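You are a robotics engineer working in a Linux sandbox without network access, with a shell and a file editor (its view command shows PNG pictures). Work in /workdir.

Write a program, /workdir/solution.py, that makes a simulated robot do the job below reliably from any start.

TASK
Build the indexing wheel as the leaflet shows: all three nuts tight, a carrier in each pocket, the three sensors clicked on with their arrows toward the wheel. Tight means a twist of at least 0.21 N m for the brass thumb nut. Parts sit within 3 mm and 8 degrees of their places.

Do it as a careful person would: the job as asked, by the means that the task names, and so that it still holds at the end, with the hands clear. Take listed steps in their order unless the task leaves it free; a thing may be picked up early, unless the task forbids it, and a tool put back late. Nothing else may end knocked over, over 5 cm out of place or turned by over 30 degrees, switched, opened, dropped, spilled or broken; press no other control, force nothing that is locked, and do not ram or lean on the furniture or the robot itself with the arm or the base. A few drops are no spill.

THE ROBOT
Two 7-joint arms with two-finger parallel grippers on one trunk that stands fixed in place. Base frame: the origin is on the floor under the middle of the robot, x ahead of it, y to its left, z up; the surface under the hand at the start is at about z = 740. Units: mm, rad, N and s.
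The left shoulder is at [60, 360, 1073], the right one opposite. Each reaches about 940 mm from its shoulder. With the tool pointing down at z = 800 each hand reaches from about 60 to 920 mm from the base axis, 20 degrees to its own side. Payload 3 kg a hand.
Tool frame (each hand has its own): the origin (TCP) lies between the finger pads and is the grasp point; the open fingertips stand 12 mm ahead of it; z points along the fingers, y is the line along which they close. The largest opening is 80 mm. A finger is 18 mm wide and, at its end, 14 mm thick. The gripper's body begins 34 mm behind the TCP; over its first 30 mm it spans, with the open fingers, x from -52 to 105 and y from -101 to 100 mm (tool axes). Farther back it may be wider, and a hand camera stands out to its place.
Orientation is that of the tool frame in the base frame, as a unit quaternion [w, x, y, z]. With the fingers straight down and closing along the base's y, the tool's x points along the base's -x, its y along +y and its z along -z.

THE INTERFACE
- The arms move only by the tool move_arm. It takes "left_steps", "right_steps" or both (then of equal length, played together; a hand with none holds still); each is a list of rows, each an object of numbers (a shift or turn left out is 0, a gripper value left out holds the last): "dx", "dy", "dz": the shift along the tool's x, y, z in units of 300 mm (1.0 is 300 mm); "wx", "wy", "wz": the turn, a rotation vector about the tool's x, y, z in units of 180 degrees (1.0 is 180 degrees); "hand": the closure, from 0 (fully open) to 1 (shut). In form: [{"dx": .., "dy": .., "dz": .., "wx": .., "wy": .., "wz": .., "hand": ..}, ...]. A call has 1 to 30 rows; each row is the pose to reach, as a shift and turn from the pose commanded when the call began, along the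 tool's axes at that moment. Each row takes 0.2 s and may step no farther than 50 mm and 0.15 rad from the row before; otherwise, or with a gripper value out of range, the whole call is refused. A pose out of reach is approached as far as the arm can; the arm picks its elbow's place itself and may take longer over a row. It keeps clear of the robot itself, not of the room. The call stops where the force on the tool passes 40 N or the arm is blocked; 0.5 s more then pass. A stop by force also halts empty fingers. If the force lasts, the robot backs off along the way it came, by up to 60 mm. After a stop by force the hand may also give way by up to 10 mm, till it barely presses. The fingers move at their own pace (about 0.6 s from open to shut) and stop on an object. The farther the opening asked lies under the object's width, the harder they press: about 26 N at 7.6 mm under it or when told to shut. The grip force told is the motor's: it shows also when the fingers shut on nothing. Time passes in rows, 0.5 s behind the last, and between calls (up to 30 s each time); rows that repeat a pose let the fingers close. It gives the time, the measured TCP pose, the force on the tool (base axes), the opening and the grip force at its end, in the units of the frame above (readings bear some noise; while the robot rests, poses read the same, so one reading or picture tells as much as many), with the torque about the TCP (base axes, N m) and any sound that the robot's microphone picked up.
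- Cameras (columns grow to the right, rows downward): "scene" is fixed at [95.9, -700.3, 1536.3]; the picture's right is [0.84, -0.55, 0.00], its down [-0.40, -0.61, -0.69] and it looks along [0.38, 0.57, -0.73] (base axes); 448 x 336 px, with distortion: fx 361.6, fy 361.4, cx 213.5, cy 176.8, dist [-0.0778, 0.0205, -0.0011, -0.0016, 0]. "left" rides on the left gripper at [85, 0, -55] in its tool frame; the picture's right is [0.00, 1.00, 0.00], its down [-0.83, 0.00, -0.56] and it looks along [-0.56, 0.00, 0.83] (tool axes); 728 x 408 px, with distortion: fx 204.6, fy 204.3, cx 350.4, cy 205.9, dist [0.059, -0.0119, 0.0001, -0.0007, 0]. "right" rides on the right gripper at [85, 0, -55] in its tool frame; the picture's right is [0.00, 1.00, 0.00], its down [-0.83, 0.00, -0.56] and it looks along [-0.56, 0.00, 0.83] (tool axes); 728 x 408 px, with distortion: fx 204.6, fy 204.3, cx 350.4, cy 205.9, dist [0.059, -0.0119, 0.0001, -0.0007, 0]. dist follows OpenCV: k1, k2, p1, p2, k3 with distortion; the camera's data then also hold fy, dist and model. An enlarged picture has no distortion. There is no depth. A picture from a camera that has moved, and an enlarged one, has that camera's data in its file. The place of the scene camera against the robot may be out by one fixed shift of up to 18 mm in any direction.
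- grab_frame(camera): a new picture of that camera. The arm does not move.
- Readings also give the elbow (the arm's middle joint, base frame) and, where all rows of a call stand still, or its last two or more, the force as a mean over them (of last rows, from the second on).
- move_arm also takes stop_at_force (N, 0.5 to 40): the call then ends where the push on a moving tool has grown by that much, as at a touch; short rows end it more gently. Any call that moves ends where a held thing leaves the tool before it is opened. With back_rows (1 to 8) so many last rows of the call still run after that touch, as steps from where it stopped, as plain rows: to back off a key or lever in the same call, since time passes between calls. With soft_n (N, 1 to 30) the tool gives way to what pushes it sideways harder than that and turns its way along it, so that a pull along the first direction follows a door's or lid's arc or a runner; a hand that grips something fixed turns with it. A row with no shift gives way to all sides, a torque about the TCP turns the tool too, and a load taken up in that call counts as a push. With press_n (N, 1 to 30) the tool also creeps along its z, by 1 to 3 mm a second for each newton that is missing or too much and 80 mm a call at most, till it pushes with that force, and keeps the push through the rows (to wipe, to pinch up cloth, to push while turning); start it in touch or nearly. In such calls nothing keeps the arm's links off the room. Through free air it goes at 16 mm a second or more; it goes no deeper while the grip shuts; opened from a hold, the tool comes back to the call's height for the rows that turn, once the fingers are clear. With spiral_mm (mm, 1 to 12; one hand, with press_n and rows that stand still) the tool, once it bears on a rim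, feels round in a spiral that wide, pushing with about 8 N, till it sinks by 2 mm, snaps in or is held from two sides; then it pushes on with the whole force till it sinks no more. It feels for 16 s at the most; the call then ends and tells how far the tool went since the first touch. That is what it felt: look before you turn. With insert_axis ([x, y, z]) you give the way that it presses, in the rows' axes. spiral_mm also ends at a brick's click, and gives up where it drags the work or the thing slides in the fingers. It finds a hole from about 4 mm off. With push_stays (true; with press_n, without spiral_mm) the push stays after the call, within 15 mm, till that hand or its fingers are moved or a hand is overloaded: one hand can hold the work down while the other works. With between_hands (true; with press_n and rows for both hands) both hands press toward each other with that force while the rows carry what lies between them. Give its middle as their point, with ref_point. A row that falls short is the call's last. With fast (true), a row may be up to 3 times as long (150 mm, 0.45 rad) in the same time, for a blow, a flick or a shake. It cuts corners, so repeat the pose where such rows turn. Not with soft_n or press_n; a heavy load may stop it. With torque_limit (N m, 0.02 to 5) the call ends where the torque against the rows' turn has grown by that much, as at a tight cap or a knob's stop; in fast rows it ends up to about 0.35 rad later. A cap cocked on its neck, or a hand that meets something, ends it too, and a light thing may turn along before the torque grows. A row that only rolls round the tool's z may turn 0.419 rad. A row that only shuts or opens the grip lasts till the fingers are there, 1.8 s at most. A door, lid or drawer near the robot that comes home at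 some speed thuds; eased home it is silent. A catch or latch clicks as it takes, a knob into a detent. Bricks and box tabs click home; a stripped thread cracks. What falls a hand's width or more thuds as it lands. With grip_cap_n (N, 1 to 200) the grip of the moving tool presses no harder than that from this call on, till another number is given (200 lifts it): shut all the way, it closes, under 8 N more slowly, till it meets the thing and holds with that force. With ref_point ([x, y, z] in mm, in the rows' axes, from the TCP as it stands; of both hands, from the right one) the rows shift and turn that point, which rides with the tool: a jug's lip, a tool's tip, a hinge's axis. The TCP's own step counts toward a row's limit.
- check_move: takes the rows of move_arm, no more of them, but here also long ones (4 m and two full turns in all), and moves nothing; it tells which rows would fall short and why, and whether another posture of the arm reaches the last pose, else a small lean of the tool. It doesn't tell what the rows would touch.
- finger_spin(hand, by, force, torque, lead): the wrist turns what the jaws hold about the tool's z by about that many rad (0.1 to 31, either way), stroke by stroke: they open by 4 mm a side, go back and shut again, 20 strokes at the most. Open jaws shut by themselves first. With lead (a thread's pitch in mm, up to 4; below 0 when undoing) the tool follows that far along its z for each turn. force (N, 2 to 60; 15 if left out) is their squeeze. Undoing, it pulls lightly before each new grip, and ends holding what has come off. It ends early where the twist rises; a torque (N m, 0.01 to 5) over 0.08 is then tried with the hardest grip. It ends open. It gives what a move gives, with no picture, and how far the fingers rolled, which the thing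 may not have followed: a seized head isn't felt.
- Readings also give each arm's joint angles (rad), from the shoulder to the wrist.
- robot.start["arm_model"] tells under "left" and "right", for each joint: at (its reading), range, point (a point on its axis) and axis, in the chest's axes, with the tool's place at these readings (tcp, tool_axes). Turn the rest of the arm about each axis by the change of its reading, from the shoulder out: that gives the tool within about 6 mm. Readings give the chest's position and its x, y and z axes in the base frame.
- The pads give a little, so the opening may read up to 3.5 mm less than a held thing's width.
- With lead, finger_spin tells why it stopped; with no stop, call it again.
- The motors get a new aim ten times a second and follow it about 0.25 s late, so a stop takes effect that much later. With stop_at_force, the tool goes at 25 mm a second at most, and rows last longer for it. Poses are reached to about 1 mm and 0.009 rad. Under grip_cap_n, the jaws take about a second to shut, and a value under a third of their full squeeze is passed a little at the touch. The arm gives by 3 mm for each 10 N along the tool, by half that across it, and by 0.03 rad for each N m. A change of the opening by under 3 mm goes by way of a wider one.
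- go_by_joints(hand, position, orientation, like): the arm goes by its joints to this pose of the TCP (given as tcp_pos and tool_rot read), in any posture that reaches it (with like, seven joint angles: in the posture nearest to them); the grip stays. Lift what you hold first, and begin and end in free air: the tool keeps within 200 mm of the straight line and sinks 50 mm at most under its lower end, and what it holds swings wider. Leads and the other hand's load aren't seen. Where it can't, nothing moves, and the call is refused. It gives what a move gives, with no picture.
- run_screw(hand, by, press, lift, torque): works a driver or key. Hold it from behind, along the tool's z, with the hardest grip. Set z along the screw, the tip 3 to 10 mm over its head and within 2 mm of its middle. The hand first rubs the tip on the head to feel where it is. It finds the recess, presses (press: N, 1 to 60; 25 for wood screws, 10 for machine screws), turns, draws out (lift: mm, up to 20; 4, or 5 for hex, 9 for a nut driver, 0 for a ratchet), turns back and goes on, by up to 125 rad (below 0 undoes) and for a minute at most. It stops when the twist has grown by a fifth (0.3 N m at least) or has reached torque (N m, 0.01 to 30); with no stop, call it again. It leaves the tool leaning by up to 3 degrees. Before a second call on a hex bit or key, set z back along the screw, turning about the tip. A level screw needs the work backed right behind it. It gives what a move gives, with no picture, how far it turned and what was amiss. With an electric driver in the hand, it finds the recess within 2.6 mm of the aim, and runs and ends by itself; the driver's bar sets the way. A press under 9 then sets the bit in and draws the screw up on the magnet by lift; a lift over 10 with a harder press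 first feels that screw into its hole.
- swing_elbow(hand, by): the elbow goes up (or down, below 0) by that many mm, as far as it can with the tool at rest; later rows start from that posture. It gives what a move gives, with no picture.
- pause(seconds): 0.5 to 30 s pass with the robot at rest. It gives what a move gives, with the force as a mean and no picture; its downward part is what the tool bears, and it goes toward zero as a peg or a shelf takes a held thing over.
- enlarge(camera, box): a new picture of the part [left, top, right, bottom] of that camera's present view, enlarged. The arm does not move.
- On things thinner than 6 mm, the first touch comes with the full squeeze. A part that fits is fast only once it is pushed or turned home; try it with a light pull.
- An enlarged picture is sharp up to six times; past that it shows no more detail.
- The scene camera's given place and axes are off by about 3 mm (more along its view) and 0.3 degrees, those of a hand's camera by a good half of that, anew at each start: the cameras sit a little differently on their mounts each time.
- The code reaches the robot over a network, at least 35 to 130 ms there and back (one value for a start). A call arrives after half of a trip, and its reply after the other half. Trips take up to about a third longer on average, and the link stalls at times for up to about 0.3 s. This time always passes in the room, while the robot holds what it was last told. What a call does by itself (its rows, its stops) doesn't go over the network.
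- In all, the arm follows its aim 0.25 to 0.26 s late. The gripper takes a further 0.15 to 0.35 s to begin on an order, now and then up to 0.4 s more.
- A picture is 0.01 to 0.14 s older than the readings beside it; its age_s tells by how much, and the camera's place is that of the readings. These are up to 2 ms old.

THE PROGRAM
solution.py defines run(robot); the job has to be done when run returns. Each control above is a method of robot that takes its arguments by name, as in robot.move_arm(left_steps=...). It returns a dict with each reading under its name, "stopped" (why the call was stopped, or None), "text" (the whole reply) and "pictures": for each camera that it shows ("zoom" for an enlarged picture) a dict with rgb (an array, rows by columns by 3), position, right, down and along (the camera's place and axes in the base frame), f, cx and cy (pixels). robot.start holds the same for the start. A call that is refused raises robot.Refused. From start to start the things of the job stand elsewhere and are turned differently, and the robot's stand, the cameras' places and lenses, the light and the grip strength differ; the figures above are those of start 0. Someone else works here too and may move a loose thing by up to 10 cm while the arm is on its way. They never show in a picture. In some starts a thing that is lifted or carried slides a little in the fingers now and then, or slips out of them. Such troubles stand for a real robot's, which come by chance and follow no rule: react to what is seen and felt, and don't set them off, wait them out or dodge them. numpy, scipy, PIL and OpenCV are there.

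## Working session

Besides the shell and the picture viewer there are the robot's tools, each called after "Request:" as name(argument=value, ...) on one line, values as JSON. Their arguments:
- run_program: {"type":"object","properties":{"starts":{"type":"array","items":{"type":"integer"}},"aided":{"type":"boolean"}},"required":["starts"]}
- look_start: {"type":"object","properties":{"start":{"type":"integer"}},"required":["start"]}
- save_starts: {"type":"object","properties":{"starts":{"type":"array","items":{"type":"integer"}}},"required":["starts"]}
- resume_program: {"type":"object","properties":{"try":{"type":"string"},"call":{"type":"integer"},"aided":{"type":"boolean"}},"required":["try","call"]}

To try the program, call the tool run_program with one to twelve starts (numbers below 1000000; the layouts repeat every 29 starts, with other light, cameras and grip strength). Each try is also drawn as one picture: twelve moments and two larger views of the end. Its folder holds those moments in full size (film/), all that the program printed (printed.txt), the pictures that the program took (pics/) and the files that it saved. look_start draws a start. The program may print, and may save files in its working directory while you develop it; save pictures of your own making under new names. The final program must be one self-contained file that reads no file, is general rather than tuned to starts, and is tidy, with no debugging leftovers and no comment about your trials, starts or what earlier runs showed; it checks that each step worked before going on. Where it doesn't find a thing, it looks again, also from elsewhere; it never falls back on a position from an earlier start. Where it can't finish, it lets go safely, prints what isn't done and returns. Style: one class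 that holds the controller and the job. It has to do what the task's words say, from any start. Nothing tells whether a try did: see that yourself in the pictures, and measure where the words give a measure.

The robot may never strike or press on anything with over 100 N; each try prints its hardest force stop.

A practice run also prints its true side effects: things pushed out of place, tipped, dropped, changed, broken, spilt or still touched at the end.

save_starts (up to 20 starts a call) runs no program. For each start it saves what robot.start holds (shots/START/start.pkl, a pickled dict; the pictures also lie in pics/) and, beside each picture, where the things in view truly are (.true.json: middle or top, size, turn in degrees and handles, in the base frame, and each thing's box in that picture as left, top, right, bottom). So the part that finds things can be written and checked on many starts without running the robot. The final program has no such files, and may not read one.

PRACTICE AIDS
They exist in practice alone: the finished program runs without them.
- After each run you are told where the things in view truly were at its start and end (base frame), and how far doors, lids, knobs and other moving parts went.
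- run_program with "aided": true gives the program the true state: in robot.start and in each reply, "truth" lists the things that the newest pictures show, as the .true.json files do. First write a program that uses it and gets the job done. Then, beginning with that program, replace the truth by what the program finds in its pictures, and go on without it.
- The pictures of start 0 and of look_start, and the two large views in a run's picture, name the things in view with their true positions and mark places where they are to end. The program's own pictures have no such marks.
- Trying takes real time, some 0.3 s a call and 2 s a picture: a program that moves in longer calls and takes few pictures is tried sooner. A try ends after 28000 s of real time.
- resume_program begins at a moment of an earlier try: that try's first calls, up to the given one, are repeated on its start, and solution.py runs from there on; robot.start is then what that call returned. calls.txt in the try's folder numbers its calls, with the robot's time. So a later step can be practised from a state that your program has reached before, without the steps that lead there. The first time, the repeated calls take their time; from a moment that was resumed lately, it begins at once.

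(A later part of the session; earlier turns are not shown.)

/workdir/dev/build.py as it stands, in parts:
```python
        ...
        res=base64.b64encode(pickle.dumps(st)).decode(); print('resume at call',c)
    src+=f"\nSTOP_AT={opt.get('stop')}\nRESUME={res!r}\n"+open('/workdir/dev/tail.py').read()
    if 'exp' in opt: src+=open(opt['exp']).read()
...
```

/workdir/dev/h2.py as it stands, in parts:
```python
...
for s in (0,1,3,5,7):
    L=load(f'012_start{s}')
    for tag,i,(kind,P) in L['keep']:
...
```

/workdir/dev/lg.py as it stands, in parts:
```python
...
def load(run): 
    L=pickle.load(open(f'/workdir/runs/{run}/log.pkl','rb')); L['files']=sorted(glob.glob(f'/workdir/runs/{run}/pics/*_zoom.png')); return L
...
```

```bash
cd /workdir
python3 - <<'E'
import sys; sys.path.insert(0,'/workdir/dev')
from lg import *
for s in (0,1,2,3,4,5,7,10,12,20,21,26):
    L=load(f'012_start{s}'); S=[n for n in L['notes'] if ' stock ' in n]
    P=[eval(n[n.index('['):]) for n in S]
    print(s,len(P[0]),[(S[i].split()[3],[p for p in P[i] if all(np.hypot(*np.subtract(p[1],q[1]))>4 for q in P[i-1])]) for i in range(1,min(len(P),4))], [p for p in P[0] if p[0]=='nut'] if s==26 else '')
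E
```

```text
0 20 [('#14', [('carrier', [491.0, -298.0])]), ('#16', [('carrier', [450.0, -285.0])]), ('#18', [('sensor', [524.0, -345.0])])] 
1 20 [('#17', [('sensor', [255.0, -75.0])])] 
2 20 [('#8', [('ring', [419.0, 325.0])]), ('#11', [('collar', [421.0, 339.0])]), ('#11', [])] 
3 20 [] 
4 20 [('#12', [('nut', [480.0, 325.0])]), ('#15', []), ('#16', [])] 
5 20 [('#5', [('rail', [418.0, -298.0])]), ('#12', [('nut', [327.0, -263.0])])] 
7 20 [] 
10 20 [] 
12 20 [('#11', [('collar', [420.0, 324.0])]), ('#11', []), ('#11', [])] 
20 20 [] 
21 20 [] 
26 20 [('#1', [('spacer', [384.0, -272.0])]), ('#7', []), ('#7', [])] [('nut', [688.0, -216.0]), ('nut', [408.0, 481.0]), ('nut', [328.0, 480.0])]
```

```bash
cd /workdir && wc -l src/*.py dev/*.py
```

```text
  202 src/a_head.py
  146 src/b_model.py
   69 src/c_kinds.py
   99 src/d_find.py
  446 src/e_builder.py
   64 dev/base0.py
   16 dev/build.py
   18 dev/c1.py
   18 dev/cal.py
   20 dev/cal2.py
   22 dev/cal3.py
   10 dev/calls.py
   68 dev/ef.py
   21 dev/feat.py
   44 dev/feat2.py
    9 dev/h1.py
   18 dev/h2.py
   23 dev/lg.py
   13 dev/mont.py
   25 dev/ortho.py
   19 dev/p1.py
   34 dev/s1.py
   24 dev/s2.py
   30 dev/s3.py
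   30 dev/s4.py
   14 dev/show.py
   21 dev/stats.py
   51 dev/survey_body.py
   41 dev/tail.py
   13 dev/tile.py
   30 dev/tri.py
   29 dev/x1.py
 1687 total
```

```bash
cd /workdir && cat src/a_head.py src/b_model.py
```

```text
"""Builds the indexing wheel that the leaflet shows, with two arms and their hand cameras.

Lengths are in mm and angles in rad. A pose is a 4 x 4 matrix in the robot's base frame. A part's
frame has its origin in the middle of its foot; the plate's frame has it on top, under the shaft,
with x toward the tall post. An edge model is an array of short 3D strokes, shaped (n, 2, 3).
"""
import itertools
import re

import cv2
import numpy as np
from scipy.spatial.transform import Rotation


# ---------------------------------------------------------------------------------- geometry

def pose(xyz=(0, 0, 0), yaw=0.0, pitch=0.0, roll=0.0):
    frame = np.eye(4)
    frame[:3, :3] = Rotation.from_euler("ZYX", [yaw, pitch, roll]).as_matrix()
    frame[:3, 3] = xyz
    return frame


def tool_pose(xyz, yaw=0.0, lean=0.0):
    """Fingers down, the camera looking along `yaw`; a positive lean raises the camera."""
    return pose(xyz, yaw, lean + np.pi)


def nudged(frame, shift, turn=(0, 0, 0)):
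    """The pose shifted, and turned about its own origin, both in its parent's axes."""
    frame = frame.copy()
    frame[:3, :3] = Rotation.from_rotvec(turn).as_matrix() @ frame[:3, :3]
    frame[:3, 3] += shift
    return frame


def raised(frame, height):
    return nudged(frame, (0, 0, height))


def apply(frame, points):
    return np.asarray(points, float) @ frame[:3, :3].T + frame[:3, 3]


def distance(first, second):
    return np.linalg.norm(first[:3, 3] - second[:3, 3])


def turn_between(first, second):
    return Rotation.from_matrix(first[:3, :3].T @ second[:3, :3]).as_rotvec()


def wrap(angle):
    return (angle + np.pi) % (2 * np.pi) - np.pi


def arc(radius, centre=(0, 0), first=0, last=360, corners=73):
    angles = np.radians(np.linspace(first, last, corners))
    return np.c_[np.cos(angles), np.sin(angles)] * radius + centre


def rectangle(half_x, half_y, centre=(0, 0)):
    return np.array([(1, 1), (-1, 1), (-1, -1), (1, -1), (1, 1)]) * (half_x, half_y) + centre


def arrow(tip, tail, half_width):
    return np.array([(tip, 0), (tail, half_width), (tail, -half_width), (tip, 0)])


def level(line, *heights):
    """A plane figure repeated at each of the heights."""
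    return np.vstack([np.c_[line, np.full(len(line), float(z))] for z in heights])


def strokes(line, spacing):
    """The edge model of a 3D polyline."""
    run_length = np.r_[0, np.cumsum(np.linalg.norm(np.diff(line, axis=0), axis=1))]
    count = max(1, round(run_length[-1] / spacing))
    at = ((np.arange(count) + 0.5) * run_length[-1] / count)[:, None] + (0, 0.02)
    return np.stack([np.interp(at, run_length, line[:, axis]) for axis in range(3)], -1)


def outline(spacing, *figures):
    """The edge model of plane figures, each given with its height."""
    return np.vstack([strokes(level(line, z), spacing) for line, z in figures])


def lattice(xs, ys, zs):
    return np.stack(np.meshgrid(xs, ys, zs, indexing="ij"), -1).reshape(-1, 3).astype(float)


# ------------------------------------------------------------------------------------ vision

def project(view, points):
    local = (points - view["camera"][:3, 3]) @ view["camera"][:3, :3]
    return view["f"] * local[..., :2] / np.maximum(local[..., 2:], 1) + view["centre"]


def sample(image, pixels):
    """The image's values at the pixels; outside it, those of its border."""
    columns = np.clip(np.rint(pixels[..., 0]), 0, image.shape[1] - 1).astype(int)
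    rows = np.clip(np.rint(pixels[..., 1]), 0, image.shape[0] - 1).astype(int)
    return image[rows, columns]


def in_sight(view, points):
    """Which points lie within the picture and not behind the hand that took it."""
    pixels = project(view, points)
    seen = np.all((pixels > 3) & (pixels < np.array(view["log"].shape[1::-1]) - 4), axis=1)
    to_tool = np.linalg.inv(view["tool"])
    eye = apply(to_tool, view["camera"][:3, 3])
    rays = apply(to_tool, points) - eye + 1e-9
    for box in hand_boxes(view["opening"])[:5]:
        cuts = (box[:, None] - eye) / rays
        enter, leave = cuts.min(0).max(1), cuts.max(0).min(1)
        seen &= (enter > leave) | (enter > 0.995)
    return seen


def edge_field(view, blur):
    """Edge direction per pixel as a complex number of doubled angle, of size 0 to 1."""
    if ("field", blur) not in view:
        smooth = cv2.GaussianBlur(view["log"], (0, 0), blur)
        down, right = np.gradient(smooth, axis=(0, 1))
        tensor = ((right + 1j * down) ** 2).sum(2)
        field = -tensor / (abs(tensor) + (0.035 / (blur + 0.3)) ** 2)
        field[[0, -1]] = field[:, [0, -1]] = 0
        view["field", blur] = field
    return view["field", blur]


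def sweep(view, edges, places, blur):
    """How well the edges, shifted to each of the places, agree with the picture (-1 to 1)."""
    scores = []
    for chunk in np.array_split(places, 1 + len(places) * len(edges) // 200000):
        pixels = project(view, chunk[:, None, None] + edges)
        along = (pixels[:, :, 1] - pixels[:, :, 0]) @ (1, -1j)
        along /= abs(along) + 1e-12
        scores.append((sample(edge_field(view, blur), pixels[:, :, 0]) * along ** 2).real.mean(1))
    return np.concatenate(scores)


def nearest_edges(view, edges, reach):
    """For each stroke: the picture's edge within `reach` pixels, its normal and a weight."""
    pixels = project(view, edges)
    at, along = pixels[:, 0], pixels[:, 1] - pixels[:, 0]
    along /= np.linalg.norm(along, axis=1, keepdims=True) + 1e-12
    normal = along[:, ::-1] * (-1, 1)
    steps = np.arange(-reach - 1.5, reach + 1.6, 0.5)
    profile = 0
    for side in (-1, 0, 1):
        spots = (at + side * along)[:, None] + steps[:, None] * normal[:, None]
        profile = profile + cv2.remap(view["log"], spots.astype(np.float32), None,
                                      cv2.INTER_LINEAR, borderMode=cv2.BORDER_REPLICATE) / 3
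    slope = np.linalg.norm(profile[:, 4:] - profile[:, :-4], axis=2)
    before, middle, after, steps = slope[:, :-2], slope[:, 1:-1], slope[:, 2:], steps[3:-3]
    merit = (middle >= np.maximum(before, after)) * middle / (middle + 0.15)
    best = np.arange(len(at)), (merit * np.exp(-0.5 * (steps / reach) ** 2)).argmax(1)
    bend = np.maximum(2 * middle - before - after, 1e-6)[best]
    offset = steps[best[1]] + np.clip(0.25 * (after - before)[best] / bend, -0.25, 0.25)
    weight = (merit[best] > 0) * np.clip((middle[best] - 0.025) / 0.07, 0, 1)
    return at + offset[:, None] * normal, normal, weight


def align(scene, spread, reaches):
    """Fits parameters, zero give or take `spread`, so that modelled edges meet the pictures'.

    `scene(parameters)` lists (view, edges) pairs. Returns the parameters and the share of the
    edges in sight that were met.
    """
    spread = np.asarray(spread, float)
    x = np.zeros(len(spread))

    def drawn(parameters):
        return np.vstack([project(view, edges[:, 0]) for view, edges in scene(parameters * spread)])

    for reach in reaches:
        pairs = scene(x * spread)
        found = [nearest_edges(view, edges, reach) for view, edges in pairs]
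        target, normal, weight = (np.concatenate(column) for column in zip(*found))
        seen = np.concatenate([in_sight(view, edges[:, 0]) for view, edges in pairs])
        here = drawn(x)
        miss = ((here - target) * normal).sum(1)
        slopes = np.stack([((drawn(x + 1e-4 * unit) - here) * normal).sum(1) * 1e4
                           for unit in np.eye(len(x))], 1)
        step = np.zeros(len(x))
        for _ in range(6):
            trust = seen * weight / (1 + ((miss + slopes @ step) * 4 / reach) ** 2)
            step = -np.linalg.solve(slopes.T @ (slopes * trust[:, None]) + np.eye(len(x)),
                                    slopes.T @ (trust * miss) + x)
        x = x + step
    met = seen & (weight > 0.2) & (abs(miss + slopes @ step) < 0.6 * reaches[-1])
    return x * spread, met.sum() / max(seen.sum(), 0.4 * len(seen))


def behind(view, points, frame, half_x, half_y):
    """Which points a rectangle in the frame's xy plane hides from the view."""
    to_frame = np.linalg.inv(frame)
    eye, points = apply(to_frame, view["camera"][:3, 3]), apply(to_frame, points)
    share = eye[2] / (eye[2] - points[:, 2:] + 1e-9)
    cut = abs(eye + share * (points - eye))
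    return (share[:, 0] > 0) & (share[:, 0] < 1.01) & (cut[:, 0] < half_x) & (cut[:, 1] < half_y)


# ------------------------------------------------------------------------------- the robot

SHOULDER = {"left": np.array([60.0, 360.0, 1073.0]), "right": np.array([60.0, -360.0, 1073.0])}
SIDE = {"left": 1, "right": -1}
UPPER_ARM, FOREARM = 326.6, 392.8
WRIST_BEHIND, WRIST_ASIDE = 207.0, 88.0    # the wrist's centre as seen from the TCP
WRIST_REACH = (228.0, 706.0)               # its usable distance from the shoulder
FINGERTIP = 12.0                           # from the TCP to the fingertips
PALM = 46.0                                # from the fingertips to the palm
FULL_OPENING = 80.0
CAMERA_MOUNT = np.array([[0, -0.82701, -0.56219, 85], [1, 0, 0, 0],
                         [0, -0.56219, 0.82701, -55], [0, 0, 0, 1]])


def hand_boxes(opening):
    """Lowest and highest corner, in the tool's frame, of boxes that enclose the hand."""
    pad = opening / 2
    return np.array([
        [(-9, pad, -9), (9, pad + 15, 12)], [(-9, -pad - 15, -9), (9, -pad, 12)],
        [(-11, pad + 5, -34), (11, pad + 27, -9)], [(-11, -pad - 27, -34), (11, -pad - 5, -9)],
        [(-20, -102, -64), (20, 102, -34)],          # palm
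        [(-30, -106, -108), (30, 106, -64)],
        [(-53, -20, -98), (-20, 20, -49)],           # box on the back
        [(72, -14, -98), (108, 14, -55)],            # camera
        [(20, -7, -112), (85, 7, -74)],              # its stalk
        [(-47, -90, -160), (47, 90, -108)],          # flange
        [(-52, -52, -290), (52, 52, -160)],          # wrist
    ])


def heading(tool):
    return np.arctan2(-tool[0, 1], tool[1, 1])


def azimuth(hand, tool):
    x, y = tool[:2, 3] - SHOULDER[hand][:2]
    return np.arctan2(y, x)


def wrist_roll(hand, tool):
    """How far the arm's last joint stands from the middle of its range."""
    return wrap(SIDE[hand] * (heading(tool) - azimuth(hand, tool)) + np.pi / 4)


def overreach(hand, tool):
    """By how much the wrist would be too far from the shoulder (above 0) or too near (below)."""
    axis = tool[:3, 2]
    flange = tool[:3, 3] - WRIST_BEHIND * axis - SHOULDER[hand]
    inward = -flange * (1, 1, 0)
    inward -= axis * (axis @ inward)
    reach = np.linalg.norm(flange + WRIST_ASIDE * inward / np.linalg.norm(inward))
    return reach - np.clip(reach, *WRIST_REACH)


def eased(hand, tool):
    """The pose, tilted about the TCP just as far as the arm needs to reach it."""
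    hinge = pose(yaw=azimuth(hand, tool))[:3, 1]
    for _ in range(45):
        excess = overreach(hand, tool)
        if not excess:
            break
        tool = nudged(tool, (0, 0, 0), -0.01 * np.sign(excess) * hinge)
    return tool


def between(hand, start, end, step):
    """Poses from after `start` up to `end`, a row apart, turning the way that the wrist can."""
    turn = (azimuth(hand, end) - azimuth(hand, start)
            + SIDE[hand] * (wrist_roll(hand, end) - wrist_roll(hand, start)))
    tilt = turn_between(nudged(start, (0, 0, 0), (0, 0, turn)), end)
    rows = 1 + int(max(distance(start, end) / step, np.linalg.norm([turn, *tilt]) / 0.125))
    shift = end[:3, 3] - start[:3, 3]
    return [nudged(start @ nudged(np.eye(4), (0, 0, 0), share * tilt), share * shift,
                   (0, 0, share * turn)) for share in np.arange(1, rows + 1) / rows]


def clearances(tool, opening, points):
    """The distance from each box of the hand to the nearest of the points."""
    local = apply(np.linalg.inv(tool), points)
    boxes = hand_boxes(opening)[:, :, None]
    outside = np.maximum(np.maximum(boxes[:, 0] - local, local - boxes[:, 1]), 0)
    return np.sqrt((outside ** 2).sum(2).min(1))


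# --------------------------------------------------------------------------------- the kit

TABLE_Z = 740.0
PLATE_HEIGHT = 45.7
PLATE_HALF = (111.4, 104.35)
RAIL_RADIUS = 81.0
PINS = [(46.46, 66.35), (-46.46, -66.35)]
STUDS = [(46.46, -66.35), (-46.46, 66.35)]
PEGS = [(-94.0, 30.0), (-94.0, -30.0)]
POST = (98.0, 0.0)
POCKETS = [(48, 0), (0, 48), (0, -48), (-48, 0)]
PIN_TOP, STUD_TOP, SHAFT_TOP, PEG_TOP, POST_TOP = 35.0, 40.5, 66.7, 11.5, 55.0
PLATE_EDGES = np.vstack(
    [outline(6, (rectangle(*PLATE_HALF), 0))]
    + [outline(0.8, (arc(1.97, screw), 0.9)) for screw in rectangle(96, 88)[:4]])
LEAFLET_HALF = (150, 210)
LEAFLET_SHEET = pose((0, 0, 5), pitch=-np.pi / 3) @ pose((150, 0, 0))    # from its foot's front edge
LEAFLET_EDGES = apply(LEAFLET_SHEET, outline(12, (rectangle(*LEAFLET_HALF), 0)))


def plate_edges(plate, view):
    """The plate's rim, its screws, and the flanks of its two black pins as this view sees them."""
    eye = apply(np.linalg.inv(plate), view["camera"][:3, 3])[:2]
    edges = [PLATE_EDGES]
    for pin, side in itertools.product(PINS, (-3.83, 3.83)):
        across = (pin - eye)[::-1] * (-1, 1) / np.linalg.norm(pin - eye)
        edges.append(strokes(level([pin + side * across], 6, 31), 2.5))
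    return apply(plate, np.vstack(edges))


def fixtures(plate, leaflet, sides):
    """Points on the plate, on the leaflet's stand and on walls over the table's two sides."""
    posts = ([(arc(4, spot, corners=9), PIN_TOP) for spot in PINS]
             + [(arc(4, spot, corners=9), STUD_TOP) for spot in STUDS]
             + [(arc(4, spot, corners=9), PEG_TOP) for spot in PEGS]
             + [(arc(4, corners=9), SHAFT_TOP), (rectangle(7, 7), 40),
                (rectangle(8, 10, POST), 45), (rectangle(3, 6, POST), POST_TOP)])
    on_plate = [level(figure, *np.arange(top, 0, -10)) for figure, top in posts]
    on_plate.append(outline(8, *[(rectangle(*PLATE_HALF), z) for z in (0, -20, -40)])[:, 0])
    sheet = apply(LEAFLET_SHEET, lattice(np.arange(-150, 151, 10), np.arange(-210, 211, 15), [0]))
    flanks = lattice(np.arange(0, 191, 10), (-210, 210), np.arange(5, 266, 20))
    flanks = flanks[flanks[:, 2] <= 5 + np.sqrt(3) * flanks[:, 0]]
    walls = lattice(np.arange(100, 1000, 15), sides, TABLE_Z + np.arange(0, 320, 20))
    return np.vstack([apply(plate, np.vstack(on_plate)),
                      apply(leaflet, np.vstack([sheet, flanks])), walls])


# The leaflet's steps: the kind of part, its place on the plate, the top of what it goes over, and
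# how far it has to slide down by itself because the palm would otherwise meet the shaft.
STEPS = (
    [("spacer", pose((*spot, 0)), PIN_TOP, 0) for spot in PINS]
    + [("spacer", pose((*spot, 0)), STUD_TOP, 0) for spot in STUDS]
    + [("rail", pose((0, side * RAIL_RADIUS, 16), side * np.pi / 2), STUD_TOP, 4)
       for side in (1, -1)]
    + [("nut", pose((*spot, 26)), STUD_TOP, 0) for spot in STUDS]
    + [(kind, pose((0, 0, z)), SHAFT_TOP, slide) for kind, z, slide in
       (("ring", 0, 21), ("wheel", 10, 5), ("wheel", 27, 0), ("collar", 44, 0), ("nut", 52, 0))]
    + [("carrier", pose((*spot, 0)), 32.0, 0) for spot in POCKETS]
    + [("sensor", pose((*spot, 0)), PEG_TOP, 0) for spot in PEGS]
    + [("scanner", pose((*POST, 45), np.pi), POST_TOP, 0)])
```

```bash
cd /workdir && cat src/c_kinds.py src/d_find.py
```

```text
def quartered(figure):
    return [apply(pose(yaw=k * np.pi / 2), level(figure, 0))[:, :2] for k in range(4)]


def round_kind(radius, bore, height, tone, count, fingertips, corners=73, solids=None):
    rim = arc(radius, corners=corners)
    return dict(
        count=count, tone=tone, height=height, fingertips=fingertips, period=0,
        edges=outline(radius / 6, (rim, height)) if bore is None else np.vstack(
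            [outline(radius / 6, (rim, height)), outline(bore / 4, (arc(bore), height))]),
        face=level(arc((radius + bore) / 2, corners=9), height),
        solids=solids or [level(arc(radius, corners=25), 0, height)],
        grips=[((0, 0), yaw, 2 * radius) for yaw in np.radians(range(0, 360, 15))])


def sensor_kind(half_x, half_y, mark, tone, count):
    rim = rectangle(half_x, half_y)
    return dict(
        count=count, tone=tone, height=32, fingertips=16, period=360,
        edges=np.vstack([outline(half_y / 4, (rim, 31.8)), outline(1.5, (mark, 32.1))]),
        face=strokes(level(rectangle(half_x - 2, half_y - 2), 32), half_y)[:, 0],
        solids=[level(rim, 0, 32)],
        grips=[((0, 0), k * np.pi / 2, 2 * (half_y, half_x)[k % 2]) for k in range(4)])


def rail_kind():
    centre = (-RAIL_RADIUS, 0)
    holes = arc(RAIL_RADIUS, centre, -35, 35, 2)
    rim = np.vstack([arc(RAIL_RADIUS + 10.95, centre, -35, 35), arc(10.85, holes[1], 35, 215),
                     arc(RAIL_RADIUS - 11, centre, 35, -35), arc(10.85, holes[0], 145, 325)])
    return dict(
        count=2, tone="dark", height=10, fingertips=3, period=360,
        edges=np.vstack([outline(4, (rim, 10))] + [outline(2, (arc(4.68, h), 10)) for h in holes]),
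        face=level(arc(RAIL_RADIUS, centre, -27, 27, 9), 10),
        solids=[level(arc(11, spot, corners=13), 0, 10) for spot in arc(81, centre, -35, 35, 9)],
        grips=[((0, 0), yaw, 22) for yaw in (-np.pi / 2, np.pi / 2)])


def wheel_kind():
    tooth, pocket = arc(58, first=22, last=68), arc(21.35, (48, 0), 78, 282)
    disc = [(figure, 5) for figure in quartered(tooth) + quartered(pocket)]
    arms = quartered(np.vstack([arc(58, first=21, last=69, corners=8), (11, 11)]))
    return dict(
        count=2, tone="purple", height=17, fingertips=8, period=90,
        edges=np.vstack([outline(5, *disc), outline(1.8, (rectangle(7.3, 7.3), 17))]),
        face=level(np.vstack(quartered(np.array([(22, 22), (34, 34)]))), 5),
        solids=[level(arc(16, corners=25), 0, 17)] + [level(arm, 0, 5) for arm in arms],
        grips=[((0, 0), yaw, 32) for yaw in np.radians(range(0, 360, 15))])


# Per kind of part: how many there are, its colour, height, the height at which the fingertips
# hold it, the turn in degrees after which it looks the same (0 if round), the edges and some
# spots of its top face, convex solids that make it up, and its grips (spot, yaw, width).
KINDS = {
    "spacer": round_kind(8.96, 4.65, 16, "plain", 4, 2.5),
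    "rail": rail_kind(),
    "nut": dict(round_kind(14.9, 4.4, 16, "brass", 3, 4, corners=13, solids=[
        level(arc(15, corners=13), 5, 16), level(arc(8, corners=13), 0, 5)]),
        period=30, grips=[((0, 0), yaw, 29) for yaw in np.radians(range(15, 360, 30))]),
    "ring": round_kind(16.9, 10.4, 10, "green", 1, 2),
    "wheel": wheel_kind(),
    "collar": round_kind(13.95, 4.65, 8, "plain", 1, 1.5),
    "carrier": round_kind(15.9, 8.5, 46, "plain", 4, 34.5, solids=[
        level(arc(16, corners=25), 20, 46), level(arc(19, corners=25), 0, 20)]),
    "sensor": sensor_kind(10.9, 8.9, arrow(7.6, -5.9, 6.3), "orange", 2),
    "scanner": sensor_kind(12.9, 19.9, arrow(9, -6, 9), "dark", 1),
}


# ----------------------------------------------------------------------------- finding parts

def tone_mask(view, tone):
    """Which pixels may be of the named colour."""
    if ("tone", tone) not in view:
        log = view["log"]
        red, blue = log[..., 0] - log[..., 1], log[..., 2] - log[..., 1]
        light = log.mean(2) - np.median(log[::4, ::4])
        view["tone", tone] = {
            "purple": (blue > 0.22) & (red < blue - 0.06),
            "green": red < -0.22,
            "brass": (blue < -0.28) & (red > -0.1) & (red < 0.6),
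            "orange": (red > 0.45) & (blue < -0.1),
            "dark": (light < -0.15) & (abs(red) < 0.25) & (blue > -0.08),
            "plain": (light > -0.6) & (abs(red) < 0.25) & (blue > -0.15) & (blue < 0.3),
        }[tone].astype(np.float32)
    return view["tone", tone]


def refine(views, kind, guess, slack):
    """The pose near the guess, on the same level, that fits best, and the share of edges met."""
    edges = KINDS[kind]["edges"]
    scale = max(view["f"] / np.linalg.norm(guess[:3, 3] - view["camera"][:3, 3]) for view in views)
    reaches = np.geomspace(np.clip(slack * scale, 3, 20), 1.5 + scale / 6, 6)
    spin = 0.1 if KINDS[kind]["period"] else 1e-6

    def shifted(x):
        return nudged(guess, (x[0], x[1], 0), (0, 0, x[2]))

    x, share = align(lambda x: [(view, apply(shifted(x), edges)) for view in views],
                     (slack, slack, spin), reaches)
    return shifted(x), share


def candidates(view, kind, places):
    """Poses, among the places, at which this view may show a standing part of the kind."""
    model = KINDS[kind]
    tops = places + (0, 0, model["height"])
    pixels = project(view, tops)
    inside = np.all((pixels > 0) & (pixels < view["log"].shape[1::-1]), axis=1)
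    if not inside.any():
        return []
    scale = view["f"] / np.median(np.linalg.norm(tops[inside] - view["camera"][:3, 3], axis=1))
    window = (int(36 * scale) | 1,) * 2
    blur = round(max(1.0, 0.6 * scale), 1)
    inside &= sample(cv2.blur(abs(edge_field(view, blur)), window), pixels) > 0.15
    inside &= sample(cv2.blur(tone_mask(view, model["tone"]), window), pixels) > 0.12
    places = places[inside]
    if not len(places):
        return []
    sparse = model["edges"][::1 + len(model["edges"]) // 64]
    best, best_yaw = np.zeros(len(places)), np.zeros(len(places))
    for yaw in np.radians(np.arange(0, model["period"] or 1, 15 if model["period"] == 30 else 5)):
        turn = pose(yaw=yaw)
        face = project(view, places[:, None] + apply(turn, model["face"]))
        likely = np.flatnonzero(sample(tone_mask(view, model["tone"]), face).mean(1) > 0.7)
        if len(likely):
            score = sweep(view, apply(turn, sparse), places[likely], blur)
            better = likely[score > best[likely]]
            best[likely] = np.maximum(best[likely], score)
            best_yaw[better] = yaw
    poses = []
    while best.max() > 0.4 and len(poses) < model["count"] + 3:
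        index = best.argmax()
        poses.append(pose(places[index], best_yaw[index]))
        best[np.linalg.norm(places - places[index], axis=1) < 16] = 0
    return poses


def find_parts(views, kinds, places, hidden):
    """The standing parts that the views show, as (kind, pose) pairs, the surest first.

    `hidden(view, points)` tells which points the fixed things hide from a view.
    """
    rated = []
    for view, kind in itertools.product(views, kinds):
        model = KINDS[kind]
        free = places[~hidden(view, places + (0, 0, model["height"]))]
        for guess in candidates(view, kind, free):
            if any(other == kind and share > 0.8 and distance(guess, found) < 8
                   for share, other, found in rated):
                continue
            face = apply(guess, model["face"])
            showing = [v for v in views if (in_sight(v, face) & ~hidden(v, face)).mean() > 0.85]
            if not showing:
                continue
            found, share = refine(showing, kind, guess, 3)
            edges = apply(found, model["edges"])
            agreement = np.mean([sweep(v, edges, np.zeros((1, 3)), 1.0) for v in showing])
            tone = np.mean([sample(tone_mask(v, model["tone"]), project(v, face)) for v in showing])
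            if tone > 0.3 and min(share, agreement) > 0.5 and share + agreement > 1.26:
                rated.append(((share + agreement) / 2, kind, found))
    parts = []
    for share, kind, found in sorted(rated, key=lambda entry: -entry[0]):
        if all(distance(found, other) > 17 for _, other in parts):
            parts.append((kind, found))
    return parts
```

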